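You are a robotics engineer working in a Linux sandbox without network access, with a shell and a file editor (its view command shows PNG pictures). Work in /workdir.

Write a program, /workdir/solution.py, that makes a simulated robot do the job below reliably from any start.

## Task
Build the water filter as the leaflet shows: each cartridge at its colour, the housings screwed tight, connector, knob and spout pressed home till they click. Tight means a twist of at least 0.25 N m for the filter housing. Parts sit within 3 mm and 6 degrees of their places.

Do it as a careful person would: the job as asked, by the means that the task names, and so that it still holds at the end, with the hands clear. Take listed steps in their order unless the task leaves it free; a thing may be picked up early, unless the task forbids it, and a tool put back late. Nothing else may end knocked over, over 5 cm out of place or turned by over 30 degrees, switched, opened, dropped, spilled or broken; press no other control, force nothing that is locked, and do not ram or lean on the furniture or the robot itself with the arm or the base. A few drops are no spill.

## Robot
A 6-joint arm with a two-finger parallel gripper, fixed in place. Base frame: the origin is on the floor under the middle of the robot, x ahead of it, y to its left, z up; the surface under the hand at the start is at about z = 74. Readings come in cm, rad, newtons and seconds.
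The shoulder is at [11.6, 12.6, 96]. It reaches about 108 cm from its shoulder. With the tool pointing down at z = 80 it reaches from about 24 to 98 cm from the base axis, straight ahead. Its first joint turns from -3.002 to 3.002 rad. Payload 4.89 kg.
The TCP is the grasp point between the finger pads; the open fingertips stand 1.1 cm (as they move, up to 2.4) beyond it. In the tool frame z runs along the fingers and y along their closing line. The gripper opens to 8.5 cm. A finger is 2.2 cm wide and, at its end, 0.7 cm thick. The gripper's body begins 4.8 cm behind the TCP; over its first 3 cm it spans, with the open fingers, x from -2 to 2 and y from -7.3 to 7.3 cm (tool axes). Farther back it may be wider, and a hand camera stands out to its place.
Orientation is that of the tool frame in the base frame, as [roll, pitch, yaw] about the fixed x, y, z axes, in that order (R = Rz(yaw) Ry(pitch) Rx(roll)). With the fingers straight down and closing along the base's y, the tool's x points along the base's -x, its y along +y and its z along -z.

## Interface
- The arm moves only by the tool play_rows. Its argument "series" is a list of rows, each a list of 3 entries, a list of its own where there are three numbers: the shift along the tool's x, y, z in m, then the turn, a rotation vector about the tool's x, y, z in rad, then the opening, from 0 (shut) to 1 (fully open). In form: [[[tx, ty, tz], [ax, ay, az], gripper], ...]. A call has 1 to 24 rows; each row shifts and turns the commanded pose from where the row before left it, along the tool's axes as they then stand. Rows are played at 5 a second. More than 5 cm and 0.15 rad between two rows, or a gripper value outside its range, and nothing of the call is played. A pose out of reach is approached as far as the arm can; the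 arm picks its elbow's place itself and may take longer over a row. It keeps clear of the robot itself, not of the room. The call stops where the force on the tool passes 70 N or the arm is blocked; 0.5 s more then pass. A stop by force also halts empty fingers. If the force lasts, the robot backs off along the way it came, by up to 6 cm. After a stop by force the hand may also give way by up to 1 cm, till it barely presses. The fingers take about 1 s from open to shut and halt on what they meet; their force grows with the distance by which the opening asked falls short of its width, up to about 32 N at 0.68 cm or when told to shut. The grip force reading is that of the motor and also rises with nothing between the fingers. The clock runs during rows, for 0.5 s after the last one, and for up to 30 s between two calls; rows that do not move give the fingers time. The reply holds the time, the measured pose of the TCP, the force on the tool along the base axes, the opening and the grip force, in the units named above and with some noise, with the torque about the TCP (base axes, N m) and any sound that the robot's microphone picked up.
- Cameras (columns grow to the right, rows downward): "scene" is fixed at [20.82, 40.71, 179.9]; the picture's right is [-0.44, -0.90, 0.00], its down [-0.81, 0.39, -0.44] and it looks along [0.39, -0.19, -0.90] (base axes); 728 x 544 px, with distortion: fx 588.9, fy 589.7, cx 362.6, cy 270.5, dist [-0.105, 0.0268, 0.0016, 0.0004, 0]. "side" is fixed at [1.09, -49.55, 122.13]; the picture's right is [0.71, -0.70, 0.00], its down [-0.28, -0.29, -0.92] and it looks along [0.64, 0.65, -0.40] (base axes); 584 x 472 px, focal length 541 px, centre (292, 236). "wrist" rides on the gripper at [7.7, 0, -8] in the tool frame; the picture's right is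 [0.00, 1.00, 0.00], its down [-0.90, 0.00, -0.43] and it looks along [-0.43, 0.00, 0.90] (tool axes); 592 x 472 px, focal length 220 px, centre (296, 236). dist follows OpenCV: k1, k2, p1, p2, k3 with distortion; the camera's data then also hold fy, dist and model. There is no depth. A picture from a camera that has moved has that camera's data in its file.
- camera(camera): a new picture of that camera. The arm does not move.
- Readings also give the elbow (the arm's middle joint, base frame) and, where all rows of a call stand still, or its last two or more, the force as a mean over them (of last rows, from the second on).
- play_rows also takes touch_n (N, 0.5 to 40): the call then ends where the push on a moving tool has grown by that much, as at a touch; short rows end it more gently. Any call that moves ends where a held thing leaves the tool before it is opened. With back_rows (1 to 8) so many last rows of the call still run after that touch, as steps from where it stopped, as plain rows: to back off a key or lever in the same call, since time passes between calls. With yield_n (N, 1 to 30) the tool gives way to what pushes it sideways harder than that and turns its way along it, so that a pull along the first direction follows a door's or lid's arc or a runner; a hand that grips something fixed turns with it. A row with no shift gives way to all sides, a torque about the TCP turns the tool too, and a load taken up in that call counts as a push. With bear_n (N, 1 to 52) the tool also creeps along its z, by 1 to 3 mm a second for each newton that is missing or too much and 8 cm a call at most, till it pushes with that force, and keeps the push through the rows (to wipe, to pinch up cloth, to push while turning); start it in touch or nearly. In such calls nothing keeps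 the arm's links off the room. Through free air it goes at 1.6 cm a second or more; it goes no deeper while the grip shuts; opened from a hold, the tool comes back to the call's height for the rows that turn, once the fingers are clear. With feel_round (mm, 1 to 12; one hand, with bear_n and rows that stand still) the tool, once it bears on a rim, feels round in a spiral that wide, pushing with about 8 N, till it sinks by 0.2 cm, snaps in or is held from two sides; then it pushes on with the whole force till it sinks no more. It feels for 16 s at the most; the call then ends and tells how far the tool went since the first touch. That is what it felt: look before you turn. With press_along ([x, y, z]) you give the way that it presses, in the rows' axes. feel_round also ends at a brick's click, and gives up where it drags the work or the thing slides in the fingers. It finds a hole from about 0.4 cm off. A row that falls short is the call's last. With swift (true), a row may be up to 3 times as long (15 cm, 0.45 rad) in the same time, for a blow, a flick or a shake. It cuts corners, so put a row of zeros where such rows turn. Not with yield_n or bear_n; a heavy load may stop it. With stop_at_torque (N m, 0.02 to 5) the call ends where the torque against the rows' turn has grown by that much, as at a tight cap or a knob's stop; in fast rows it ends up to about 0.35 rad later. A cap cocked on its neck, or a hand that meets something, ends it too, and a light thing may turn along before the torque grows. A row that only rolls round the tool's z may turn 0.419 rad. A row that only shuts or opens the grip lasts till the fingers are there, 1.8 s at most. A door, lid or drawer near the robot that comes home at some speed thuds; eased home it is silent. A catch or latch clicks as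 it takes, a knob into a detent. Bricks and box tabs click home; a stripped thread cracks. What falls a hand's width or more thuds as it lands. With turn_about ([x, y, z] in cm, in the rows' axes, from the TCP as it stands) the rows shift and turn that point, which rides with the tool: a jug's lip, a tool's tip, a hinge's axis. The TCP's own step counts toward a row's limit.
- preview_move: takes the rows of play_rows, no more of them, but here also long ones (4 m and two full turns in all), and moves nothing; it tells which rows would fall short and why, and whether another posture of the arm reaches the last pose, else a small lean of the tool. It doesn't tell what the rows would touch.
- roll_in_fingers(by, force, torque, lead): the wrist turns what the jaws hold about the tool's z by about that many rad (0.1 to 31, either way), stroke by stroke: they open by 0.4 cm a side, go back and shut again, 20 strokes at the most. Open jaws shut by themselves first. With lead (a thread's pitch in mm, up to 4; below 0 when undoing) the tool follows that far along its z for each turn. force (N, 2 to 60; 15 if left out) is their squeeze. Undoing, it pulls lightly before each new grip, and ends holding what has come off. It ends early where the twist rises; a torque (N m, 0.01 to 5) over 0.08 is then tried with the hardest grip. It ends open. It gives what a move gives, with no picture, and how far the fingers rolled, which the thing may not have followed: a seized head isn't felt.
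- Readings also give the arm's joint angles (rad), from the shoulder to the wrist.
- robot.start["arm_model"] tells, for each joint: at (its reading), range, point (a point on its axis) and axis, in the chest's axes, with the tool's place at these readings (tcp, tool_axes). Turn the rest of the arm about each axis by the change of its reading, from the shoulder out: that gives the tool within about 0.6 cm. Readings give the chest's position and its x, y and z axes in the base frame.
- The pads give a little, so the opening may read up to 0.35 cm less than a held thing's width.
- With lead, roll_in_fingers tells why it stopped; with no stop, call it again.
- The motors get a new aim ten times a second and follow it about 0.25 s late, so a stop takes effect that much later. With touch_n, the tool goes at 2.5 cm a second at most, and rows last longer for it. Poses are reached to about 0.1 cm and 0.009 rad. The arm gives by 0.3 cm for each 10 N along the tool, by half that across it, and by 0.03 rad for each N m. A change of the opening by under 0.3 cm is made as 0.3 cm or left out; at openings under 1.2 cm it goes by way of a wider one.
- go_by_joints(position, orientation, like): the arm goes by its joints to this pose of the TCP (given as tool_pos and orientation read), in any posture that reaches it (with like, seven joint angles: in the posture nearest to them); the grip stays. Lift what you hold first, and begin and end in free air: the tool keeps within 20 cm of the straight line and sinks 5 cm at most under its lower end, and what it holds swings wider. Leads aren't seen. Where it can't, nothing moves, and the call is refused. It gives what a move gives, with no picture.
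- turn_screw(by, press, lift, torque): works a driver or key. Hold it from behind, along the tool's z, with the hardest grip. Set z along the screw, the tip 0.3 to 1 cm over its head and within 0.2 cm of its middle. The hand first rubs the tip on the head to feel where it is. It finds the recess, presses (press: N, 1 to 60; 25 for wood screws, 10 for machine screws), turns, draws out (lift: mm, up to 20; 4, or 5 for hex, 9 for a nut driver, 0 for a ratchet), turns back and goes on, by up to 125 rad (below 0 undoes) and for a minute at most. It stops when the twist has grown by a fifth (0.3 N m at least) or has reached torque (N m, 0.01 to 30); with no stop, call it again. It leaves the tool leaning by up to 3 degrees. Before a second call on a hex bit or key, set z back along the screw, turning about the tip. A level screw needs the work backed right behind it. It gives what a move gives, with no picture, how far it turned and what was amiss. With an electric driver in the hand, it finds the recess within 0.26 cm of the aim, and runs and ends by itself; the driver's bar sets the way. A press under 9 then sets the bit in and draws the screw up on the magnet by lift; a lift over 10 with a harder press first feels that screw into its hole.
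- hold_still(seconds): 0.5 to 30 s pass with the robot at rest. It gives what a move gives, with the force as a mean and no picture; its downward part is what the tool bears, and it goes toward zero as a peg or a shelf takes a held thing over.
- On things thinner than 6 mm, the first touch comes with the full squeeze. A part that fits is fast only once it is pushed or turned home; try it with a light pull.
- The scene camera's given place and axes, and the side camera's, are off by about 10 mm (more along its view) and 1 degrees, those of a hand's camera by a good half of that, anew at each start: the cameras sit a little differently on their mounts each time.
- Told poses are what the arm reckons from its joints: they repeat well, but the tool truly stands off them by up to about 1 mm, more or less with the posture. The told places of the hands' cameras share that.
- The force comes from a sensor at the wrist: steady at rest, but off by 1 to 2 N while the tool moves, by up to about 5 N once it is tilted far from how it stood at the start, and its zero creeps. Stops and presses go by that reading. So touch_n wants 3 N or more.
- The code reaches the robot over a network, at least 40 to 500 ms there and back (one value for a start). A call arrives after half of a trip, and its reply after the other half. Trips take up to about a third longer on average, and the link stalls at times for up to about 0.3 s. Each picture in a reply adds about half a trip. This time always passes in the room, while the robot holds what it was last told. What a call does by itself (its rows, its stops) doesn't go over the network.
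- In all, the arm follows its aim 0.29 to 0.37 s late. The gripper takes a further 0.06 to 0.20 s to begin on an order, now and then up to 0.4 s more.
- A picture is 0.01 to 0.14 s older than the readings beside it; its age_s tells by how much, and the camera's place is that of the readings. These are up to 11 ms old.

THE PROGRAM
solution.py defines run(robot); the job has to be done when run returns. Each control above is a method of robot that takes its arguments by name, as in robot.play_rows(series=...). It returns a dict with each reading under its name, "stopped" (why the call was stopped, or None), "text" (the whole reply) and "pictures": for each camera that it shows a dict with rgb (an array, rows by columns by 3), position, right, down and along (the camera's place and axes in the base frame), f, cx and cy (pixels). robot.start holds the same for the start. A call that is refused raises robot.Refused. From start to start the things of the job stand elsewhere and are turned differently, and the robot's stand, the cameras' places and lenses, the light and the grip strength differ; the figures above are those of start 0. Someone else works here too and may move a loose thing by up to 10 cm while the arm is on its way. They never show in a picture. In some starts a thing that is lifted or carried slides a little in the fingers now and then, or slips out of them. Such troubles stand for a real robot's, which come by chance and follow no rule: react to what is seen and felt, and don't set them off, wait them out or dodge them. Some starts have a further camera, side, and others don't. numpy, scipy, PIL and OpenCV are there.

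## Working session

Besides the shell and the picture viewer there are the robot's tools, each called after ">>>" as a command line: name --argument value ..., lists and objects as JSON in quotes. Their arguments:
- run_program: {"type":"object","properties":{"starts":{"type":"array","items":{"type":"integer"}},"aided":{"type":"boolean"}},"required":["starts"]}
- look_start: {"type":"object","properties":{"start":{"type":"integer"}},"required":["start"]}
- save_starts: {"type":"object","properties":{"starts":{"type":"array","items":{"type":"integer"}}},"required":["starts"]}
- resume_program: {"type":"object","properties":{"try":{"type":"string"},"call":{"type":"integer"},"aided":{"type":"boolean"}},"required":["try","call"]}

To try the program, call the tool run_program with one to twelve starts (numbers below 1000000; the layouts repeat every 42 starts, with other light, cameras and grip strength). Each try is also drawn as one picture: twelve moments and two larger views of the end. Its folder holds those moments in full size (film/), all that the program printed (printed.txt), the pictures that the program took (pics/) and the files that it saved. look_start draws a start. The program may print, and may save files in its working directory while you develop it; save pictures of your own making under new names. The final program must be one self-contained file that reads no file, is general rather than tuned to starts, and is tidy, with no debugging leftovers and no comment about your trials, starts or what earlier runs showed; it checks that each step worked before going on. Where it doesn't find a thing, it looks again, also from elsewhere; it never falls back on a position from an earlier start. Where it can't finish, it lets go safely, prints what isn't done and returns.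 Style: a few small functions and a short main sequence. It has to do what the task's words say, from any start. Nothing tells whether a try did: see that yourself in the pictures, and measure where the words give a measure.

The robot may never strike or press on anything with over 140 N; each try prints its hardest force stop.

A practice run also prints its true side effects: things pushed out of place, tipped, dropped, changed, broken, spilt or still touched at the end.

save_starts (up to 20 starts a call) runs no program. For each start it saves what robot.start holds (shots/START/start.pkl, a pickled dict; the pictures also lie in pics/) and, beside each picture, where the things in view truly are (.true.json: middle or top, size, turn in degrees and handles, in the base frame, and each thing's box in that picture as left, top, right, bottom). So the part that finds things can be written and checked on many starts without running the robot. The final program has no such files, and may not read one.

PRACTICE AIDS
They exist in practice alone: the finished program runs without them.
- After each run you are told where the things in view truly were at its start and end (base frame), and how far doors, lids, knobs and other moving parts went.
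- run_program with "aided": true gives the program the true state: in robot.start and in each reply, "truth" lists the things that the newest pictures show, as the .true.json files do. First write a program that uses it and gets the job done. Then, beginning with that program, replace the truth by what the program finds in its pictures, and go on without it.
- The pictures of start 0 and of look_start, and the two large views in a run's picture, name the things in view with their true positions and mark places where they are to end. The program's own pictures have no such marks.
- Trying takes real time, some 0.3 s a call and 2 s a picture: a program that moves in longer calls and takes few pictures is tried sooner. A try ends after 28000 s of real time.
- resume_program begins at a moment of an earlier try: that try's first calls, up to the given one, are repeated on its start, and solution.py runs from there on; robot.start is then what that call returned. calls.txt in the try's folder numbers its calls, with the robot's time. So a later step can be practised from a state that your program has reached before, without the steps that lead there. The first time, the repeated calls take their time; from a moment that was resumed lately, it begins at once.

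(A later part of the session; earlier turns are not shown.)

```bash
cd /workdir; cat dev/src/35_shapes.py dev/src/40_find.py
```

```text
# ---------------------------------------------------------------- the shapes

def stroke(start, end, polarity=0, spacing=0.8):
    """A straight edge. The polarity is 1 where it is brighter on its right, -1 where darker and 0 where unknown."""
    start, span = np.array(start, float), np.subtract(end, start)
    count = int(np.linalg.norm(span) / spacing) + 1
    tangents = np.tile(unit(span), (count, 1))
    return start + np.outer((np.arange(count) + 0.5) / count, span), tangents, unit(np.cross(tangents, Z)), np.full(count, polarity)


def rim(centre, radius, count, polarity=0):
    points, outward = circle(centre, radius, count)
    return points, np.cross(Z, outward), outward, np.full(count, polarity)


def border(length, width, height, polarity, corner=0.5):
    """The four edges of a level rectangle."""
    x, y = length / 2, width / 2
    sides = [([corner - x, -y], [x - corner, -y]), ([x, corner - y], [x, y - corner])]
    return [stroke([*(sign * np.array(a)), height], [*(sign * np.array(b)), height], polarity) for a, b in sides for sign in (1, -1)]


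class Wire:
    """A shape whose edges are the same from wherever it is seen."""

    def __init__(self, *edges):
        self.edges = tuple(map(np.concatenate, zip(*edges)))

    def outline(self, eye):
        return self.edges


class Block:
    """A box between two corners."""

    def __init__(self, low, high):
        self.middle, self.half = np.add(high, low) / 2, np.subtract(high, low) / 2

    def distance(self, points):
        beyond = np.abs(points - self.middle) - self.half
        return np.linalg.norm(np.maximum(beyond, 0), axis=-1) + np.minimum(beyond.max(-1), 0)


class Lathe:
    """A round part: cylinders (bottom, top, radius) stacked along z, and the radius of a hole through them."""

    def __init__(self, pieces, hole=0.0, spacing=0.25):
        self.pieces, self.hole = np.array(pieces, float), hole
        self.bottom, self.top, self.radius = self.pieces[:, 0].min(), self.pieces[:, 1].max(), self.pieces[:, 2].max()
        rims = [(z, r) for bottom, top, r in pieces for z in (bottom, top)
                if not any(low <= z <= high and wider > r for low, high, wider in pieces)]
        rims += [(z, hole) for z in (self.bottom, self.top) if hole]
        self.rim_points, self.rim_outward = map(np.vstack, zip(*(circle(z * Z, r, int(2 * np.pi * r / spacing) + 4) for z, r in rims)))
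        self.heights, self.radii = np.array([(z, r) for bottom, top, r in pieces for z in np.arange(bottom + spacing / 2, top, spacing)]).T
        bottom, top, radius = pieces[-1]
        levels = np.linspace(bottom, top, 9)[1::2] if hole < 0.5 * radius else [top - 0.15]
        self.core = np.vstack([circle(z * Z, (radius + hole) / 2, 32 // len(levels))[0] for z in levels])

    def distance(self, points):
        across = np.hypot(points[..., :1], points[..., 1:2]) - self.pieces[:, 2]
        beyond = np.maximum(self.pieces[:, 0] - points[..., 2:], points[..., 2:] - self.pieces[:, 1])
        solid = (np.hypot(np.maximum(across, 0), np.maximum(beyond, 0)) + np.minimum(np.maximum(across, beyond), 0)).min(-1)
        return np.maximum(solid, self.hole - np.hypot(points[..., 0], points[..., 1])) if self.hole else solid

    def hides(self, points, eye, margin=-0.02):
        """Which points the part covers as seen from the eye, all in the part's frame."""
        ray = eye - points
        a = (ray[:, :2] ** 2).sum(1)[:, None] + 1e-9
        b = (ray[:, :2] * points[:, :2]).sum(1)[:, None] / a
        square = b ** 2 - ((points[:, :2] ** 2).sum(1)[:, None] - (self.pieces[:, 2] + margin) ** 2) / a
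        root = np.sqrt(np.maximum(square, 0))
        low, high = ((self.pieces[:, k] + sign * margin - points[:, 2:]) / (ray[:, 2:] + 1e-9) for k, sign in ((0, -1), (1, 1)))
        enter = np.maximum(np.maximum(-b - root, np.minimum(low, high)), 0)
        leave = np.minimum(np.minimum(-b + root, np.maximum(low, high)), 1)
        walled = np.maximum(*(np.linalg.norm(points[:, None, :2] + share[..., None] * ray[:, None, :2], axis=2) for share in (enter, leave)))
        return ((enter < leave) & (walled > self.hole - margin)).any(1)

    def outline(self, eye):
        graze = np.arccos(np.minimum(self.radii / (np.hypot(*eye[:2]) + 1e-9), 1))
        angles = bearing(eye) + np.r_[graze, -graze]
        sides = np.c_[np.cos(angles), np.sin(angles), 0 * angles]
        points = np.vstack([self.rim_points, sides * np.tile(self.radii, 2)[:, None] + np.outer(np.tile(self.heights, 2), Z)])
        tangents = np.vstack([np.cross(Z, self.rim_outward), np.tile(Z, (len(sides), 1))])
        seen = ~self.hides(points, eye) & np.r_[np.ones(len(self.rim_points), bool), np.tile(graze > 0.1, 2)]
        return points[seen], tangents[seen], np.vstack([self.rim_outward, sides])[seen], np.zeros(seen.sum())


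class Ring(Lathe):
    """A ring of round cord."""

    def __init__(self, middle, cord):
        super().__init__([(-cord, cord, middle + cord)], middle - cord)
        self.core, self.outward = circle(0, middle, 80)

    def outline(self, eye):
        tangents = np.cross(Z, self.outward)
        across = unit(np.cross(tangents, eye - self.core))
        outward = np.vstack([across, -across])
        return np.tile(self.core, (2, 1)) + self.top * outward, np.tile(tangents, (2, 1)), outward, np.zeros(len(outward))


def with_fittings(edges, fittings, eye):
    """Joins a body's edges and those of its round fittings, less what the fittings hide."""
    for shape, place in fittings:
        points, *rest = shape.outline(eye - place)
        edges = edges + [(points + place, *rest)]
    edges = list(map(np.concatenate, zip(*edges)))
    hidden = np.any([shape.hides(edges[0] - place, eye - place) for shape, place in fittings], axis=0)
    return tuple(column[~hidden] for column in edges)


class Tube:
    """A tube that bends in the y-z plane, given by points on its middle line, with round fittings as (shape, place)."""

    def __init__(self, line, radius, fittings):
        self.core, self.radius, self.fittings = line, radius, fittings
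        bend, ring = np.cross(X, unit(np.gradient(line, axis=0))), circle(0, 1, 24)[1]
        self.normals = (ring[:, :1] * X + ring[:, 1:2] * bend[:, None]).reshape(-1, 3)
        self.skin = np.repeat(line, len(ring), axis=0) + radius * self.normals

    def distance(self, points):
        return np.linalg.norm(points[..., None, :] - self.core[::2], axis=-1).min(-1) - self.radius - 0.05

    def hides(self, points, eye):
        way, offset = unit(eye - points)[:, None], self.core[2:-2] - points[:, None]
        ahead = np.maximum((offset * way).sum(2, keepdims=True), 0)
        return (np.linalg.norm(offset - ahead * way, axis=2) < self.radius - 0.015).any(1)

    def outline(self, eye):
        rays = unit(eye - self.skin)
        grazed = np.abs((self.normals * rays).sum(1)) < 0.13
        skin = self.skin[grazed], unit(np.cross(self.normals, rays)[grazed]), self.normals[grazed], np.zeros(grazed.sum())
        edges = with_fittings([skin], self.fittings, eye)
        return tuple(column[~self.hides(edges[0], eye)] for column in edges)


class Slab:
    """A box with rounded edges, with level rims over it and round fittings as (shape, place)."""

    def __init__(self, length, width, heights, rounding, rims, fittings):
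        self.sides = Wire(*border(length - 2 * rounding, width - 2 * rounding, 0, -1, 0.3))
        self.heights, self.rounding, self.rims, self.fittings = heights, rounding, rims, fittings

    def outline(self, eye):
        points, tangents, outward, polarity = self.sides.edges
        beside = ((eye - points) * outward).sum(1) > self.rounding
        core = points + np.outer(np.where(beside, self.heights[0] + self.rounding, self.heights[1] - self.rounding), Z)
        across = unit(np.cross(tangents, eye - core))
        across *= np.sign((across * outward).sum(1))[:, None]
        return with_fittings([(core + self.rounding * across, tangents, across, polarity), *self.rims], self.fittings, eye)


# ---------------------------------------------------------------- the kit

# Places on the filter's base, whose x runs from the IN port to the knob and whose y points to its back.
DECK = 2.8
NECKS = [np.array([x, 0.0, 4.4]) for x in (-11.2, -2.7, 5.8)]
PORT = np.array([-16.62, 0.0, 4.0])
SOCKET = np.array([11.98, 1.6, 5.0])
STEM = np.array([16.0, -1.8, 4.2])
NECK_RIMS = [rim(neck, 2.02, 48, 1) for neck in NECKS]
SMALL_RIMS = [rim(PORT, 0.5, 14, 1), rim(PORT, 0.9, 20), rim(SOCKET, 0.6, 20, 1), rim(STEM, 0.35, 10)]
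BASE_BORDER = border(37.05, 9.52, 2.5, -1)
BASE = Slab(37.05, 9.54, (0.3, DECK), 0.5, NECK_RIMS + [rim(STEM, 0.35, 10)],
            [(Lathe([(DECK - PORT[2], 0, 0.87)], 0.49, 0.2), PORT), (Lathe([(DECK - SOCKET[2], 0, 0.88)], 0.57, 0.2), SOCKET)])

RAIL = 0.7
SPOUT_HOLDER = np.array([8.0, -1.35, BOARD])
LEAFLET_LEAN = 0.47
LEAFLET_SIDE = 9 * turn(-LEAFLET_LEAN * X) @ Z

# The things that stay where they are: their edges, and their solids as (shape, pose).
FURNISHINGS = {
    "base": (Wire(*NECK_RIMS, *SMALL_RIMS, *BASE_BORDER),
             [(Block([-18.5, -4.75, 0], [18.5, 4.75, DECK]), pose())]
             + [(Lathe([(0, 0.8, 0.55)]), pose(neck)) for neck in NECKS]
             + [(Lathe([(DECK - place[2], 0, radius)]), pose(place))
                for place, radius in zip(NECKS + [PORT, SOCKET, STEM], [2.3, 2.3, 2.3, 0.9, 0.9, 0.35])]),
    "seal board": (Wire(*border(21, 24, BOARD, -1)),
                   [(Block([-10.5, -12, 0], [10.5, 12, BOARD]), pose())]
                   + [(Block([-10.2, -0.3, 0], [10.2, 0.3, RAIL - 0.12]), pose([0, y, BOARD])) for y in (-9.3, -6.7)]),
    "spout board": (Wire(*border(23, 24, BOARD, -1)),
                    [(Block([-11.5, -12, 0], [11.5, 12, BOARD]), pose()),
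                     (Lathe([(0, 1.0, 0.9)]), pose([-8, -8, BOARD])), (Lathe([(0, 1.7, 1.0)]), pose(SPOUT_HOLDER))]),
    "leaflet": (Wire(stroke([-21, 0, 0.15], [21, 0, 0.15], -1), stroke(21 * X, 21 * X + LEAFLET_SIDE, -1),
                     stroke(LEAFLET_SIDE - 21 * X, -21 * X, -1)),
                [(Block([-21.3, -0.3, 0], [21.3, 20, 30.2]), pose(rotation=turn(-LEAFLET_LEAN * X)))]),
    "basket": (Wire(*border(22.4, 31.3, 7.2, 0, 3)), [(Block([-11.7, -16.2, 0], [11.7, 16.2, 9.0]), pose())]),
    "wall": (Wire(stroke([0, -25, 0], [0, 25, 0])), [(Block([-20, -80, 0], [0, 80, 100]), pose())]),
}

SPOUT_LINE = np.array([[0, 0, z] for z in np.arange(3.6, 12.5, 0.3)]
                      + [[0, 2.8 * np.cos(a) - 2.8, 12.6 + 2.8 * np.sin(a)] for a in np.linspace(0, np.pi, 45)])
SPOUT = Tube(SPOUT_LINE, 0.565, [(Lathe([(1.75, 4.05, 0.76)]), 0 * Y), (Lathe([(11.35, 12.58, 0.66)], spacing=0.15), -5.6 * Y)])
SPOUT_BOX = Block([-0.8, -6.3, 0], [0.8, 1.0, 16.1])
HOUSING = Lathe([(-4.9, -3.3, 2.82), (-3.3, 4.75, 2.65)], spacing=0.35)
CARTRIDGE = Lathe([(-4.25, 4.25, 1.85)], hole=0.58, spacing=0.3)
CAP = Lathe([(-0.6, 0.45, 2.19)])
SEAL = Ring(2.6, 0.24)
KNOB = Lathe([(-0.9, 0.8, 1.32)], spacing=0.2)
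CONNECTOR = Lathe([(-2.03, -0.83, 0.5), (0.32, 1.86, 0.43), (-0.83, 0.32, 0.89)], spacing=0.15)
COLLAR = Lathe([(-0.6, 0.0, 1.68), (0.0, 0.6, 1.41)], hole=0.94, spacing=0.2)

# Each kind of part: how many there are, its shape, the width that the jaws take, the stretch of its axis where they
# take it, and its tint beside the table's with the spread of that tint: (log red/green, log blue/green, log brightness).
Kind = namedtuple("Kind", "count shape width stretch tint spread")
KINDS = {
    "housing": Kind(3, HOUSING, 5.3, (1.2, 4.6), (-0.30, 0.29, 0.3), (0.08, 0.07, 0.45)),
    "sediment cartridge": Kind(1, CARTRIDGE, 3.7, (0.8, 4.2), (-0.15, 0.12, 0.45), (0.04, 0.04, 0.4)),
    "carbon cartridge": Kind(1, CARTRIDGE, 3.7, (0.8, 4.2), (-0.19, 0.29, -0.8), (0.06, 0.06, 0.35)),
    "mineral cartridge": Kind(1, CARTRIDGE, 3.7, (0.8, 4.2), (-0.72, -0.15, -0.2), (0.17, 0.1, 0.5)),
    "cap": Kind(3, CAP, 4.38, (-0.55, 0.45), (-0.69, 0.77, -0.2), (0.17, 0.17, 0.5)),
    "seal": Kind(3, SEAL, 0.6, (-0.2, 0.2), (0.52, 0.06, -0.35), (0.2, 0.1, 0.5)),
    "knob": Kind(1, KNOB, 2.64, (-0.85, 0.7), (-0.22, 0.30, -0.47), (0.06, 0.06, 0.4)),
    "connector": Kind(1, CONNECTOR, 1.84, (-0.8, 0.32), (-0.62, 0.72, 0.0), (0.17, 0.17, 0.5)),
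    "collar": Kind(1, COLLAR, 3.3, (-0.6, 0.05), (-0.17, 0.23, 0.1), (0.07, 0.07, 0.6)),
    "spout": Kind(1, SPOUT, 1.16, (11.2, 14.0), (-0.17, 0.23, 0.1), (0.12, 0.12, 0.8)),
}
BOARD_TINT = np.array([-0.08, 0.04, 0.5])

# The leaflet's steps in their order: the part, where its origin ends on the base, how far above that the hand brings
# it, how far before that it enters, and the push that sends it home.
Step = namedtuple("Step", "name home early lead push")
STEPS = ([Step("seal", neck - 1.4 * Z, 1.8, 0.3, 0) for neck in NECKS]
         + [Step(f"{filling} cartridge", neck + 2.65 * Z, 0, 2.4, 0) for filling, neck in zip(("sediment", "carbon", "mineral"), NECKS)]
         + [Step("cap", neck + 6.6 * Z, 0, 0.9, 0) for neck in NECKS]
         + [Step("housing", neck + 3.7 * Z, 0.9, 7.5, 0) for neck in NECKS]
         + [Step("knob", STEM - 0.3 * Z, 0, 1.2, 25), Step("connector", PORT + 0.83 * Z, 0, 1.2, 25),
            Step("collar", SOCKET - 1.6 * Z, 0, 2.2, 0), Step("spout", SOCKET - 2.25 * Z, 0, 2.25, 22)])
THREAD_PITCH = 0.3
THREAD_TURN = 6 * np.pi
TIGHT = 0.45


# ---------------------------------------------------------------- finding things

class Plan:
    """A level grid of places on the table, between two corners given in a frame."""

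    def __init__(self, frame, low, high, cell):
        self.frame, self.low, self.cell = frame, np.array(low, float), cell
        x, y = np.meshgrid(np.arange(low[0], high[0], cell), np.arange(low[1], high[1], cell))
        self.points, self.shape = apply(frame, np.dstack([x, y, 0 * x])), x.shape

    def peaks(self, merit, apart, count):
        """The places and grid indices of the highest local maxima."""
        top = (merit == ndimage.maximum_filter(merit, 2 * int(apart / self.cell) + 1)) & (merit > 0)
        cells = np.argwhere(top)[np.argsort(-merit[top])[:count]]
        return [(self.points[tuple(cell)], tuple(cell)) for cell in cells]


def edge_evidence(views, plan, height):
    """How clearly the pictures get brighter at each place on a level plane, in each of 16 directions."""
    points = plan.points + height * Z
    ways = np.array([heading(angle)[:2] for angle in np.arange(16) * np.pi / 8], np.float32)
    total, count = np.zeros((*plan.shape, 16), np.float32), np.full(plan.shape, 0.5, np.float32)
    for view in views:
        nearness = np.minimum(1, (35 / np.linalg.norm(points - view.eye, axis=2)) ** 2) * view.shows(points) if view.tool is not None \
            else view.shows(points)
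        if nearness.any():
            grey = sample(cv2.GaussianBlur(view.image.mean(2), (0, 0), 1.0), view.project(points))
            slope = np.dstack(np.gradient(grey)[::-1])
            size = np.linalg.norm(slope, axis=2, keepdims=True)
            total += np.maximum(slope / (size + 1e-6) @ ways.T, 0) ** 6 * size / (size + 0.015) * nearness[..., None].astype(np.float32)
            count += nearness
    return np.moveaxis(total / count[..., None], 2, 0)


def search(wire, views, plan, yaws, count):
    """The poses on the table at which a shape's edges are best borne out."""
    points, _, outward, polarity = (part[::len(wire.edges[0]) // 90 + 1] for part in wire.edges)
    margin = int(np.linalg.norm(points[:, :2], axis=1).max() / plan.cell) + 1
    wide = Plan(plan.frame, plan.low - margin * plan.cell, plan.low + (np.array(plan.shape[::-1]) + margin) * plan.cell, plan.cell)
    levels = np.round(points[:, 2] / 0.6) * 0.6
    evidence = {level: edge_evidence(views, wide, level) for level in set(levels)}
    merit = np.zeros((len(yaws), *plan.shape), np.float32)
    for layer, yaw in zip(merit, yaws):
        cells = np.round(points @ turn(yaw * Z).T / plan.cell).astype(int) + margin
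        for (column, row, _), way, sign, level in zip(cells, outward, polarity, levels):
            facing = int(np.round((bearing(way) + yaw) * 8 / np.pi))
            for side in ([0, 8], [0], [8])[sign]:
                layer += evidence[level][(facing + side) % 16, row:row + plan.shape[0], column:column + plan.shape[1]]
    return [pose(place, plan.frame[:3, :3] @ turn(yaws[merit[:, row, column].argmax()] * Z))
            for place, (row, column) in plan.peaks(merit.max(0), 2.0, count)]


def find_wire(wire, views, plan, yaws, height_slack=0.1):
    """The best pose of a shape that stands on the table, and the share of its edges that were found."""
    slack = [1, 1, height_slack, 0.003, 0.003, 0.05]
    fits = [fit(wire, frame, views, slack)[:2] for frame in search(wire, views, plan, yaws, 3)]
    return max(fits, key=lambda result: result[1], default=(None, 0.0))
```

```bash
cd /workdir; cat dev/src/45_world.py
```

```text
class Part:
    """A part with its pose, how well the pictures bore that out, and the step in which it was fitted."""

    def __init__(self, name, frame, score=0.0):
        self.name, self.shape, self.pose, self.score = name, KINDS[name].shape, frame, score
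        self.fitted = None

    @property
    def place(self):
        return self.pose[:3, 3]

    @property
    def axis(self):
        return self.pose[:3, 2]


class World:
    """Where the furnishings and the parts are believed to be."""

    def __init__(self):
        self.frames, self.parts = {}, []

    def missing(self, name):
        return KINDS[name].count - sum(part.name == name for part in self.parts)

    def solids(self, but=None):
        fixed = [(shape, frame @ place) for name, frame in self.frames.items() for shape, place in FURNISHINGS[name][1]]
        return fixed + [(SPOUT_BOX if part.shape is SPOUT else part.shape, part.pose) for part in self.parts if part is not but]

    def room(self, points, but=None, most=1.5):
        """The distance from each point to the nearest thing other than the table."""
        low, high = points.reshape(-1, 3).min(0), points.reshape(-1, 3).max(0)
        room = np.full(points.shape[:-1], float(most))
        for shape, frame in self.solids(but):
            back = inverse(frame)
            if shape.distance(apply(back, (low + high) / 2)) < np.linalg.norm(high - low) / 2 + most:
                room = np.minimum(room, shape.distance(apply(back, points)))
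        return room

    def clearance(self, points, but=None, most=1.5):
        return np.minimum(self.room(points, but, most), points[..., 2] - self.frames["base"][2, 3])

    def covers(self, place, but=None, within=9):
        """The round things around a place."""
        return [(shape, frame) for shape, frame in self.solids(but)
                if isinstance(shape, Lathe) and np.linalg.norm(frame[:2, 3] - place[:2]) < within]

    def ground(self, points):
        """The height over the table of what a part would lie on at these places."""
        height = np.zeros(points.shape[:-1])
        for name in [name for name in ("seal board", "spout board", "base") if name in self.frames]:
            block = FURNISHINGS[name][1][0][0]
            inside = (np.abs(apply(inverse(self.frames[name]), points)[..., :2]) < block.half[:2]).all(-1)
            height[inside] = 2 * block.half[2]
            if name == "seal board":
                height[inside & (np.abs(apply(inverse(self.frames[name]), points)[..., 1] + 8) < 3.2)] += RAIL
        return height


def tints(view, pixels):
    logs = np.log(sample(view.image, pixels) ** 2 + 0.02)
    return np.stack([logs[..., 0] - logs[..., 1], logs[..., 2] - logs[..., 1], logs.mean(-1)], -1)


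def table_tint(world, view):
    """The tint that the bare table has in a picture."""
    points = Plan(pose([*view.eye[:2], TABLE]), (-36, -36), (36, 36), 1.5).points.reshape(-1, 3)
    height = world.ground(points)
    points = points + np.outer(height, Z)
    bare = view.shows(points) & (world.room(points + 2 * Z) > 0.9) & (np.hypot(*(points - view.eye)[:, :2].T) < 1.2 * (view.eye[2] - TABLE))
    found = tints(view, view.project(points[bare])) - np.outer(height[bare], BOARD_TINT)
    warmth = found[:, 0] - found[:, 1]
    return np.median(found[warmth >= np.percentile(warmth, 30)], axis=0) if len(found) > 10 else np.array([0.25, -0.25, -1.0])


def likeness(name, tint):
    """How likely a tint beside the table's belongs to a kind of part rather than to wood."""
    kind, warmth, cast = KINDS[name], tint[..., 0] - tint[..., 1], tint[..., 0] + tint[..., 1]
    own = np.exp(-0.5 * (((tint - kind.tint) / kind.spread) ** 2).sum(-1))
    wood = np.exp(-0.5 * ((np.maximum(np.abs(warmth + 0.06) - 0.06, 0) / 0.05) ** 2 + (cast / 0.1) ** 2))
    return own / (own + wood + 0.05)


def postures(shape):
    """The ways in which a part may rest at the origin, in groups: on an end, on its side, leaning on an edge."""
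    slim = shape.top - shape.bottom > 2 * shape.radius
    groups = [[pose(-shape.bottom * Z)], [along(shape.radius * Z, heading(angle)) for angle in np.arange(16) * np.pi / 16]]
    lift = 0.42 * shape.radius - 0.9 * shape.bottom
    return groups if slim else groups + [[pose(lift * Z, turn(0.43 * heading(angle))) for angle in np.arange(8) * np.pi / 4]]


LEVELS = np.array([0.3, 0.9, 1.4, 2.0, 2.8, 4.0, 6.0, 8.0])


def colour_evidence(world, views, plan, names):
    """For each kind, how much the places at each level over the ground look like it from all sides."""
    ground = plan.points + world.ground(plan.points)[..., None] * Z
    evidence = np.zeros((len(names), len(LEVELS), *plan.shape), np.float32)
    for index, level in enumerate(LEVELS):
        points, total, count = ground + level * Z, evidence[:, index], np.full(plan.shape, 0.1)
        for view in views:
            distance = np.linalg.norm(points - view.eye, axis=2)
            seen = view.shows(points) & (distance < 2 * (view.eye[2] - TABLE))
            weight = (25 / np.maximum(distance[seen], 20)) ** 2
            tint = tints(view, view.project(points[seen])) - view.table
            count[seen] += weight
            total[:, seen] += [weight * likeness(name, tint) for name in names]
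        total /= count
    return dict(zip(names, evidence))


def template_merit(shape, rest, evidence, cell):
    """For each place: the evidence inside the upper half of a part that rests there, less that around it."""
    steps = np.arange(-16, 17) * cell
    levels = np.flatnonzero(LEVELS > 0.7 * rest[2, 3])
    z, y, x = np.meshgrid(LEVELS[levels], steps, steps, indexing="ij")
    distance = shape.distance(apply(inverse(rest), np.stack([x, y, z], -1)))
    inside = distance < 0
    used = np.flatnonzero(inside.any((1, 2)))
    gap = np.array([ndimage.distance_transform_edt(~inside[k]) * cell for k in used])
    around = (gap > 0.5) & (gap < 1.3)
    kernels = inside[used] / inside.sum() - 0.8 * around / around.sum()
    return sum(cv2.filter2D(evidence[level], -1, kernel, borderType=cv2.BORDER_REPLICATE) for level, kernel in zip(levels[used], kernels))


def guesses(world, name, evidence, plan):
    """Poses at which the colours speak for a part."""
    kind, found = KINDS[name], []
    ground = plan.points + world.ground(plan.points)[..., None] * Z
    vacant = world.room(ground + 1.5 * Z) > 0
    for rests in postures(kind.shape):
        merit = np.array([template_merit(kind.shape, rest, evidence, plan.cell) for rest in rests])
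        for _, (row, column) in plan.peaks(merit.max(0) * vacant - 0.08, 1.5, world.missing(name) + 2):
            for rest in [rests[k] for k in np.argsort(-merit[:, row, column])[:2]]:
                frame = pose(ground[row, column], plan.frame[:3, :3]) @ rest
                found += [frame, frame @ pose(rotation=turn(np.pi * X))][:2 if len(kind.shape.pieces) > 1 else 1]
    return found


def near_views(views, place, count=5):
    seen = [view for view in views if view.shows(place[None])[0]]
    return sorted(seen, key=lambda view: np.linalg.norm(view.eye - place))[:count]


def colour_match(name, frame, views):
    points = apply(frame, KINDS[name].shape.core)
    seen = [likeness(name, tints(view, view.project(points[view.shows(points)])) - view.table) for view in views]
    return np.concatenate(seen).mean() if sum(map(len, seen)) else 0.0


def examine(name, guess, views, covers=(), slack=(0.7, 0.7, 0.4, 0.2, 0.2, 0.2), reaches=(6, 5, 4, 3, 2, 1.5)):
    """Fits a part near a guess, and scores it by edges and colours."""
    views = near_views(views, guess[:3, 3])
    if not views:
        return Part(name, guess)
    frame, match, _ = fit(KINDS[name].shape, guess, views, slack, reaches, covers=covers)
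    return Part(name, frame, match * np.sqrt(colour_match(name, frame, views)))


def polish(world, part, views):
    """The best of several fits that begin around a part's pose. A part that stands on level ground is set straight."""
    dice, covers = np.random.default_rng(0), world.covers(part.place, part)
    part = examine(part.name, part.pose, views, covers)
    for trial in range(10):
        flip = turn(np.pi * X * (trial % 3 == 0 and len(part.shape.pieces) > 1))
        guess = pose(part.place + dice.normal(0, 0.3, 3), turn(dice.normal(0, 0.15, 3)) @ part.pose[:3, :3] @ flip)
        part = max(part, examine(part.name, guess, views, covers), key=lambda option: option.score)
    if isinstance(part.shape, Lathe) and abs(part.axis[2]) > 0.8:
        heights = world.ground(circle(part.place, part.shape.radius - 0.2, 16)[0])
        ground, up = world.frames["base"][2, 3] + heights.max(), np.sign(part.axis[2]) * Z
        if abs(part.place[2] + part.shape.bottom - ground) < 0.4 and np.mean(heights == heights.max()) > 0.5:
            level = along([*part.place[:2], ground - part.shape.bottom], up)
            straight = examine(part.name, level, views, covers, (0.3, 0.3, 0.05, 0.002, 0.002, 0.002), (3, 2, 1.5))
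            part = straight if straight.score > 0.88 * part.score else part
    return part


def find_parts(world, views, plan, names, least=0.35):
    """Adds to the world the missing parts of some kinds that the pictures show on a plan, and returns them."""
    evidence, found = colour_evidence(world, views, plan, names), []
    for name in sorted(names, key=list(KINDS).index):
        ranked = sorted((examine(name, guess, views) for guess in guesses(world, name, evidence[name], plan)), key=lambda p: -p.score)
        distinct = [part for k, part in enumerate(ranked) if all(np.linalg.norm(part.place - other.place) > 1.5 for other in ranked[:k])]
        polished = [polish(world, part, views) for part in distinct[:world.missing(name) + 1] if part.score > 0.2]
        for part in sorted(polished, key=lambda option: -option.score):
            if part.score > least and world.missing(name) and np.mean(world.room(apply(part.pose, part.shape.core)) < 0) < 0.15:
                world.parts.append(part)
                found.append(part)
    return found


def find_spout(world, views):
    """Looks for the spout in its holder, turned any way."""
    starts = [world.frames["spout board"] @ pose(SPOUT_HOLDER, turn(yaw * Z) @ turn(0.077 * X)) for yaw in np.arange(0, 2 * np.pi, 0.2)]
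    return max((examine("spout", start, views) for start in starts), key=lambda part: part.score)
```

```bash
cd /workdir; cat dev/src/50_plan.py
```

```text
# ---------------------------------------------------------------- planning grips and ways

HOVER = 6.0
TURNS = np.arange(24) * np.pi / 12
Grasp = namedtuple("Grasp", "cost part tool grip gap goal seats")


@lru_cache
def finger_points(opening):
    """Points on the fingers and the palm, in the tool frame."""
    points = [[x, y, -4.8] for x in (-2, 0, 2) for y in (0, 1, 2)] + [3.9 * heading(a) - 8.3 * Z for a in np.linspace(0, np.pi, 7)]
    for y0, z0, y1, z1, radius, width in gripper_links(opening):
        way = unit(np.array([0, y1 - y0, z1 - z0])) * radius
        middles = np.linspace([0, y0, z0] - way, [0, y1, z1], 6 if width < 1.2 else 4)
        points += [middle + side * np.cross(X, way) + x * X for middle in middles for side in (1, -1)
                   for x in np.linspace(-width, width, 5 if width < 1.2 else 3)]
    return np.vstack([points, np.array(points) * [1, -1, 1]])


def grips(name, slant):
    """Poses of a part in the tool frame, with its axis slanted against the fingers, and how insecure each is."""
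    kind, rotation = KINDS[name], hand_down(0, slant).T
    stretch, found = np.linspace(*kind.stretch, 40), []
    if name == "seal":
        found = [(pose((tip_depth(kind.width) - 0.03) * Z, turn(tip * X) @ rotation) @ pose(side * Y), 6 * abs(tip))
                 for tip, side in product((0.3, 0, -0.3), (-2.49, 2.49))]
    for across, depth in product((0, -0.4, 0.4, -0.75, 0.75), () if found else (0.05, 0.15, 0.3, 0.45, 0.65, 0.9, 1.25, 1.65)):
        grip = pose([across, 0, tip_depth(kind.width) - depth] - stretch.mean() * rotation[:, 2], rotation)
        on_pad = apply(grip, np.outer(stretch, Z))
        share = np.mean((np.abs(on_pad[:, 0]) < 1.05) & (on_pad[:, 2] < tip_depth(kind.width)))
        if share > 0.5:
            found.append((grip, 5 * (1 - share) + 1.5 * across ** 2 + 0.2 * depth))
    return np.array([grip for grip, _ in found]), np.array([cost for _, cost in found])


def body_clearance(world, tool, but=None):
    balls = arm_balls(tool)
    return (world.clearance(balls[:, :3], but, 10) - balls[:, 3]).min()


def stance_costs(world, part, frame, holds, gap, turns=TURNS):
    """For each turn about the part's axis and each grip: how awkward the hand stands when the part is at the frame."""
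    width, backs = KINDS[part.name].width, np.linalg.inv(holds)
    fingers = np.vstack([finger_points(width), finger_points(width + gap)])
    fingers = np.einsum("kij,nj->kni", backs[:, :3, :3], fingers) + backs[:, None, :3, 3]
    opened = fingers[:, fingers.shape[1] // 2:] @ turn(turns[0] * Z).T
    fits = part.shape.distance(opened).min(1) > 0.1
    costs = np.full((len(turns), len(holds)), np.inf)
    for row, angle in zip(costs, turns):
        turned = frame @ pose(rotation=turn(angle * Z))
        tool = turned @ backs[len(backs) // 2]
        lean, above = angle_between(tool[:3, 2], -Z), shifted(tool, HOVER * Z)
        if lean > 1.0 or not reachable(tool, 2) or not reachable(shifted(above, 0.8 * heading(bearing(tool[:3, 3]))), 2):
            continue
        body = min(body_clearance(world, tool, part), body_clearance(world, above, part))
        if body > 0.8:
            points = apply(turned, fingers)
            usable = fits & (world.clearance(points, part).min(1) > 0.11)
            if usable.any():
                spare = np.min([world.room(points[usable] + rise * Z, part).min(1) for rise in (0.8, 3.5)], axis=0)
                row[usable] = (np.where(spare > 0.11, 8 * np.maximum(0.9 - spare, 0) ** 2, np.inf) + 0.5 * max(3 - body, 0)
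                               + 3 * lean ** 2 + 0.12 * roll_of(tool) ** 2)
    return costs


def bench(world, but):
    """A roomy place on the table in front of the base."""
    spots = apply(world.frames["base"], [[x, y, 0] for x in range(-20, 25, 4) for y in (-13, -17, -21)])
    room = world.room(spots + 2 * Z, but, 14)
    return spots[np.argmax(room - 0.25 * np.maximum(46 - np.hypot(*spots[:, :2].T), 0) - 0.02 * np.linalg.norm(spots - but.place, axis=1))]


def seat_of(world, step):
    """Where the hand lets go of a step's part. A seal falls the last bit, and a housing is screwed down from there."""
    return world.frames["base"] @ pose(step.home + step.early * Z)


def ways_on(world, part, step):
    """Yields (cost, slant, goal): the ways of taking a part to its seat, then of standing it on the bench, then of
    laying it there so that it can be stood up."""
    slants = np.radians([sign * degrees for degrees in (0, 10, 20, 28, 35, 42, 50, 57, 70, 90, 110, 125) for sign in (1, -1)][1:])
    widest = {"housing": 0, "seal": 0, "connector": 0.9, "spout": 0.9}.get(part.name, 0.2 if part.shape is CARTRIDGE else 0.65)
    yield from ((2 * abs(slant), slant, seat_of(world, step)) for slant in slants if abs(slant) <= widest)
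    spot = bench(world, part)
    if part.shape not in (CONNECTOR, SPOUT):
        yield from ((10, slant, pose(spot - part.shape.bottom * Z)) for slant in slants if abs(slant) < 1)
    if part.shape not in (SEAL, SPOUT):
        lying = [along(spot + part.shape.radius * Z, heading(angle)) for angle in TURNS[::3]]
        costs = [stance_costs(world, part, frame, grips(part.name, 0.75)[0], 1.5).min() for frame in lying]
        yield from ((15 + costs[k], slant, lying[k]) for k in np.argsort(costs)[:3] for slant in slants if abs(slant) > 0.7)


def plan_grasp(world, part, step):
    """The best way to take hold of a part, with the pose that it is to be brought to."""
    flip = pose(rotation=turn(np.pi * X))
    frames = [part.pose, part.pose @ flip] if part.shape in (CARTRIDGE, SEAL) else [part.pose]
    turns = np.array([0, np.pi]) + np.pi / 2 if part.shape is SPOUT else TURNS
    best, picks = Grasp(np.inf, part, None, None, None, None, False), {}
    for cost, slant, goal in ways_on(world, part, step):
        if cost >= best.cost:
            break
        holds, insecurity = grips(part.name, slant)
        for (gap, narrowness), (index, frame) in product(((1.5, 0), (0.8, 2)), enumerate(frames)):
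            if len(holds) and cost + narrowness + insecurity.min() < best.cost:
                if (slant, gap, index) not in picks:
                    picks[slant, gap, index] = stance_costs(world, part, frame, holds, gap, turns)
                pick = picks[slant, gap, index] + cost + narrowness + insecurity
                if pick.min() < best.cost:
                    put = stance_costs(world, part, goal, holds, 0.8, turns)
                    total = pick + (put + [[3], [0]] if part.shape is SPOUT else put.min(0))
                    row, column = np.unravel_index(total.argmin(), total.shape)
                    if total.min() < best.cost:
                        tool = frame @ pose(rotation=turn(turns[row] * Z)) @ inverse(holds[column])
                        spin = turns[row if part.shape is SPOUT else put[:, column].argmin()] - turns[row]
                        best = Grasp(total.min(), part, tool, inverse(tool) @ frame, gap, goal @ pose(rotation=turn(spin * Z)), cost < 10)
    return best


def way_is_clear(world, corners, points, but, margin=2.0):
    poses = corners[:1] + [step for a, b in zip(corners, corners[1:]) for step in line(a, b, 3.0, 0.25)]
    return (world.clearance(np.array([apply(tool, points) for tool in poses]), but, margin + 1).min() > margin
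            and all(reachable(tool) and body_clearance(world, tool, but) > margin for tool in poses[1:]))


def plan_way(world, start, goal, points, but):
    """The corners of a way that lifts some points of the tool frame over everything, and keeps the arm clear."""
    front = apply(world.frames["base"], [0, -8, 0])
    for height in (12.5, 15, 18, 21, 25, 30, 36):
        ends = [drawn_in(shifted(tool, max(TABLE + height - apply(tool, points)[:, 2].min(), 0) * Z), 0.3) for tool in (start, goal)]
        middle = rolled([*front[:2], max(end[2, 3] for end in ends)], -Z, (roll_of(start) + roll_of(goal)) / 2)
        for corners in (ends, [ends[0], middle, ends[1]]):
            if way_is_clear(world, corners, points, but):
                return corners + [goal]
    raise Setback("there is no clear way")


def plan_look(world, mount, place, eye, points, but=None):
    """A tool pose that puts the camera near the eye, with the place in the upper part of its picture."""
    outward = bearing(place - SHOULDER)
    options = product((0, 0.6, -0.6, 1.2, -1.2), (0, -0.25, 0.25, 0.5, 0.75), (0, 3, 7, 12), (0, 4, 8, 13, 19))
    for swerve, lean, rise, pull in sorted(options, key=lambda o: 6 * abs(o[0]) + 4 * abs(o[1]) + o[2] + 0.8 * o[3]):
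        rotation = hand_down(outward + swerve, lean)
        tool = pose(eye + rise * Z - pull * heading(outward) - rotation @ mount[:3, 3], rotation)
        right, down, depth = apply(inverse(tool @ mount), place)
        if abs(right) < 0.75 * depth and -0.7 * depth < down < 0 and reachable(tool) and way_is_clear(world, [tool, tool], points, but, 3):
            return tool
    raise Setback("there is nowhere to look from")
```

```bash
cd /workdir; cat dev/src/60_look.py
```

```text
# ---------------------------------------------------------------- looking

class Job:
    """The arm, its camera's mount, the world as last seen, and what is held: how, and for which pose on the base."""

    def __init__(self, robot):
        self.robot, self.arm, self.world = robot, Arm(robot), World()
        self.mount = inverse(self.arm.pose) @ camera_pose(robot.start["pictures"]["wrist"])
        self.held, self.grip, self.seat, self.surveyed = None, None, None, False

    def snap(self):
        view = View(self.robot.camera(camera="wrist")["pictures"]["wrist"], self.arm.pose, self.mount, self.arm.opening)
        if self.held:
            self.held.pose = self.arm.pose @ self.grip
        if self.surveyed:
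            view.table = table_tint(self.world, view)
        return view

    def hand_points(self):
        points = finger_points(max(self.arm.opening, self.arm.asked))[::2]
        return np.vstack([points, apply(self.grip, self.held.shape.outline(100 * X)[0][::4])]) if self.held else points

    def travel(self, goal):
        self.arm.move(*plan_way(self.world, self.arm.aim, goal, self.hand_points(), self.held))

    def look(self, place, eye):
        self.travel(plan_look(self.world, self.mount, place, eye, self.hand_points(), self.held))
        return self.snap()

    def look_round(self, place, height, offsets):
        """Pictures of a place from above it, offset by (away from the robot, to its left)."""
        axes = turn(bearing(place - SHOULDER) * Z)
        return [self.look(place, [*place[:2], TABLE + height] + axes @ [*offset, 0]) for offset in offsets]

    def peer(self, place, rotation, distance):
        """A picture with a place in its middle, from a height at which nothing can be in the way."""
        self.arm.move(drawn_in(pose(place - rotation @ apply(self.mount, distance * Z), rotation)))
        return self.snap()


BASE_SLACK = (1, 1, 0.15, 0.003, 0.003, 0.05)


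def base_guesses(job):
    """Places where the base may be: first from the start's pictures, then all along the table."""
    pictures, table = job.robot.start["pictures"], Plan(pose(TABLE * Z), (25, -60), (95, 70), 0.6)
    views = [View(pictures["wrist"], job.arm.pose, job.mount, job.arm.opening), View(pictures["scene"])]
    found = [find_wire(FURNISHINGS["base"][0], [view], table, np.arange(-2.9, 0, 0.05), 1.5) for view in views]
    return [frame[:3, 3] for frame, match in sorted(found, key=lambda f: -f[1]) if match] + [[60, y, TABLE] for y in (0, 30, -30)]


def calibrate(job, base, first):
    """Looks at the base from several sides, and so learns both its pose and how the camera sits on the hand."""
    wire, middle, yaw = FURNISHINGS["base"][0], apply(base, [-2, 0, 4]), bearing(base[:3, 1])
    views = [first] + [job.peer(middle, hand_down(yaw + swerve, lean), 26) for swerve, lean in ((-1.57, -0.3), (0, 0.25), (1.57, -0.3))]
    near = Plan(pose([*base[:2, 3], TABLE], base[:3, :3]), (-4.4, -4.4), (4.5, 4.5), 0.4)
    seen = [find_wire(wire, [view], near, np.arange(-0.1, 0.11, 0.025), 1.5) for view in views]
    if min(match for _, match in seen) < 0.3:
        return views, 0.0
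    rows = np.vstack([np.c_[np.eye(3), -view.pose[:3, :3]] for view in views] + [10 * np.eye(6)[2]])
    found = np.linalg.lstsq(rows, np.r_[np.concatenate([frame[:3, 3] for frame, _ in seen]), 10 * TABLE], rcond=None)[0]
    mount = job.mount @ pose(found[3:])
    for view in views:
        view.place(view.tool @ mount)
    base, match, mount = fit(BASE, pose(found[:3], base[:3, :3]), views, BASE_SLACK, (8, 6, 5, 4, 3, 2, 1.5), mount)
    if match > 0.5:
        job.world.frames["base"], job.mount = base, mount
    return views, match


def find_base(job):
    job.arm.move(drawn_in(shifted(job.arm.aim, max(TABLE + 32 - job.arm.aim[2, 3], 0) * Z)))
    for place in base_guesses(job):
        view = job.peer(np.array([*place[:2], TABLE + 4]), hand_down(bearing(place) / 2, -0.3), 38)
        around = Plan(pose([*place[:2], TABLE]), (-25, -30), (25, 30), 0.5)
        base, match = find_wire(FURNISHINGS["base"][0], [view], around, np.arange(-2.9, 0, 0.04), 1.5)
        if match > 0.45:
            views, match = calibrate(job, pose([*base[:2, 3], TABLE], turn(bearing(base[:3, 0]) * Z)), view)
            if match > 0.5:
                return views
    raise Setback("the filter's base was not found")


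def survey(job):
    """Pictures of the whole work place from a safe height."""
    base, views = job.world.frames["base"], []
    places = [(-21, -6, -0.3), (-42, -6, -0.3)] + [(x, 12, 0) for x in (-42, -21, 0, 20, 38)] + [(x, -6, -0.3) for x in (38, 20, 0)]
    for x, y, lean in places:
        goal = drawn_in(pose(apply(base, [x, y, 24]), hand_down(bearing(base[:3, 1]), lean)))
        job.travel(goal) if job.surveyed else job.arm.move(goal)
        views.append(job.snap())
    return views


def find_furnishings(world, views):
    """Finds the boards, and the things beside them that the arm has to keep clear of."""
    regions = {"seal board": ((-50, -22), (-20, 28)), "spout board": ((20, -22), (50, 28)), "leaflet": ((-25, 5), (25, 32)),
               "basket": ((45, -22), (75, 28)), "wall": ((-85, 0), (-46, 1))}
    for name, (low, high) in regions.items():
        frame, match = find_wire(FURNISHINGS[name][0], views, Plan(world.frames["base"], low, high, 0.4), np.arange(-0.4, 0.41, 0.025))
        if match > 0.25:
            world.frames[name] = frame
    for view in views:
        view.table = table_tint(world, view)


def find_missing(world, views, plan, least):
    find_parts(world, views, plan, [name for name in KINDS if world.missing(name) and name != "spout"], least)
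    if world.missing("spout") and "spout board" in world.frames:
        spout = find_spout(world, views)
        if spout.score > 0.3:
            world.parts.append(spout)


def whole_table(world):
    return Plan(world.frames["base"], (-66, -38), (56, 42), 0.4)


def take_stock(job):
    views = find_base(job) + survey(job)
    world = job.world
    world.frames["base"], _, job.mount = fit(BASE, world.frames["base"], views, BASE_SLACK, (5, 4, 4, 3, 3, 2, 1.5, 1.5), job.mount)
    find_furnishings(world, views)
    find_missing(world, views, whole_table(world), 0.35)
    job.surveyed = True


def search_near(job, place):
    """Looks for the missing parts around a place."""
    views = job.look_round(place, 30, [(-8, 9), (2, 9), (2, -9), (-8, -9)])
    forget_the_gone(job.world, views)
    find_missing(job.world, views, Plan(pose([*place[:2], job.world.frames["base"][2, 3]]), (-20, -20), (20, 20), 0.4), 0.45)


def search_everywhere(job):
    views = survey(job)
    find_furnishings(job.world, views)
    job.world.parts = [part for part in job.world.parts if part.fitted]
    find_missing(job.world, views, whole_table(job.world), 0.35)


def forget_the_gone(world, views, but=None):
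    """Drops the loose parts that should be plain in all of the pictures but are not there. Returns them."""
    gone = []
    for part in [part for part in world.parts if not part.fitted and part is not but and part.shape is not SPOUT]:
        middle = part.place[None]
        plain = [view for view in views if view.shows(apply(part.pose, part.shape.core)).all() and np.linalg.norm(view.eye - middle) < 38
                 and world.room(np.linspace(view.eye, part.place, 40)[:-2], part).min() > 0.3]
        if len(plain) > 1 and examine(part.name, part.pose, plain, world.covers(part.place, part)).score < 0.25:
            world.parts.remove(part)
            gone.append(part)
    return gone


def inspect(job, part):
    """Looks closely at a part and its neighbours. Returns the pictures, or None where something had been moved."""
    world = job.world
    views = job.look_round(part.place, 21 + 0.6 * (part.place[2] - TABLE) + 8 * (part.shape is SPOUT), [(-3, 7), (-3, -7)])
    seen = examine(part.name, part.pose, views) if part.shape is SPOUT else polish(world, part, views)
    gone = forget_the_gone(world, views, part)
    if seen.score > (0.3 if part.shape is SPOUT else 0.45):
        part.pose = seen.pose
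    else:
        world.parts.remove(part)
        gone.append(part)
    for lost in gone:
        if world.missing(lost.name):
            search_near(job, lost.place)
    return None if gone else views


def follow_base(job, views, slack=(0.1, 0.1, 0.05, 0.001, 0.001, 0.005), reaches=(4, 3, 2, 1.5), start=None):
    """Brings the base's pose and that of the parts on it up to date. Returns whether the pictures show it there."""
    world, before = job.world, job.world.frames["base"]
    covers = [(part.shape, part.pose) for part in world.parts if np.linalg.norm(part.place - before[:3, 3]) < 25]
    base, match, _ = fit(BASE, before if start is None else start, views, slack, reaches, covers=covers)
    if match > 0.4:
        world.frames["base"] = base
        for part in world.parts:
            part.pose = base @ inverse(before) @ part.pose if part.fitted else part.pose
    return match > 0.4


def refind_base(job):
    """Looks for the base around where it was. Returns the pictures."""
    before = job.world.frames["base"]
    views = job.look_round(before[:3, 3], 36, [(-6, 10), (-6, -10)])
    base, _ = find_wire(FURNISHINGS["base"][0], views, Plan(before, (-15, -15), (15, 15), 0.4), np.arange(-0.8, 0.81, 0.025))
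    if base is None or not follow_base(job, views, BASE_SLACK, start=base):
        raise Setback("the filter's base was not seen")
    return views


def grip_slack(job, scale):
    """How far the held part may have moved in the fingers, as a covariance. The pads leave it mainly their own plane."""
    tool, free = job.arm.pose, 1.0 if job.held.shape is SEAL else 0.15
    pinch = apply(tool, (tip_depth(job.arm.opening) - 1) * Z)
    axes = np.kron(np.eye(2), tool[:3, :3])
    axes[:3, 3:] = np.cross(tool[:3, :3].T, job.held.place - pinch).T
    return axes @ np.diag(np.square([0.12 * scale, 0.12 * free, 0.1 * scale, 0.04 * free, 0.04, 0.04 * free])) @ axes.T


def follow_grip(job, view):
    """Sees how the part sits in the fingers, where it may have slid or turned."""
    part, tool = job.held, view.tool
    best = kept = examine(part.name, part.pose, [view], slack=grip_slack(job, 1), reaches=(7, 5, 4, 3, 2, 1.5))
    for across, sag in product((0, -0.5, 0.5), np.arange(-0.4, 2.5, 0.4)):
        guess = shifted(part.pose, tool[:3, :3] @ [across, 0, sag])
        option = examine(part.name, guess, [view], slack=grip_slack(job, 3), reaches=(7, 5, 3, 2, 1.5))
        option.score -= 0.5 * angle_between(option.axis, part.axis)
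        best = option if option.score > max(best.score, kept.score + 0.08) else best
    if best.score > 0.25:
        part.pose, job.grip = best.pose, inverse(tool) @ best.pose


def sits_right(job, step, part, views):
    """Whether the pictures show a part at the place where a step leaves it."""
    upright = swing(part.axis * np.sign(part.axis[2]), Z) @ part.pose[:3, :3]
    home = pose(apply(job.world.frames["base"], step.home), upright)
    seen = examine(part.name, home, views, job.world.covers(home[:3, 3], part), (0.15, 0.15, 0.3, 0.06, 0.06, 0.06))
    right = seen.score > 0.3 and np.linalg.norm(seen.place - home[:3, 3]) < 0.3 and abs(seen.axis[2]) > np.cos(0.09)
    part.pose = home if right or seen.score < 0.3 else seen.pose
    return right


def confirm(job, step, part, views):
    """Checks that a part sits right, with a closer look in doubt."""
    if sits_right(job, step, part, views):
        return True
    return sits_right(job, step, part, job.look_round(part.place, 20 + step.home[2], [(-7, 8), (-7, -8)]))


def audit(job):
    """Checks that the topmost part on each neck still sits right, unless it is a housing. If not, its step is open again."""
    views = refind_base(job)
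    for neck in NECKS:
        stack = [part for part in job.world.parts if part.fitted and part.fitted.home[0] == neck[0]]
        for part in sorted(stack, key=lambda part: -part.place[2] - part.shape.top):
            if part.name == "housing" or confirm(job, part.fitted, part, views):
                break
            part.fitted = None
```

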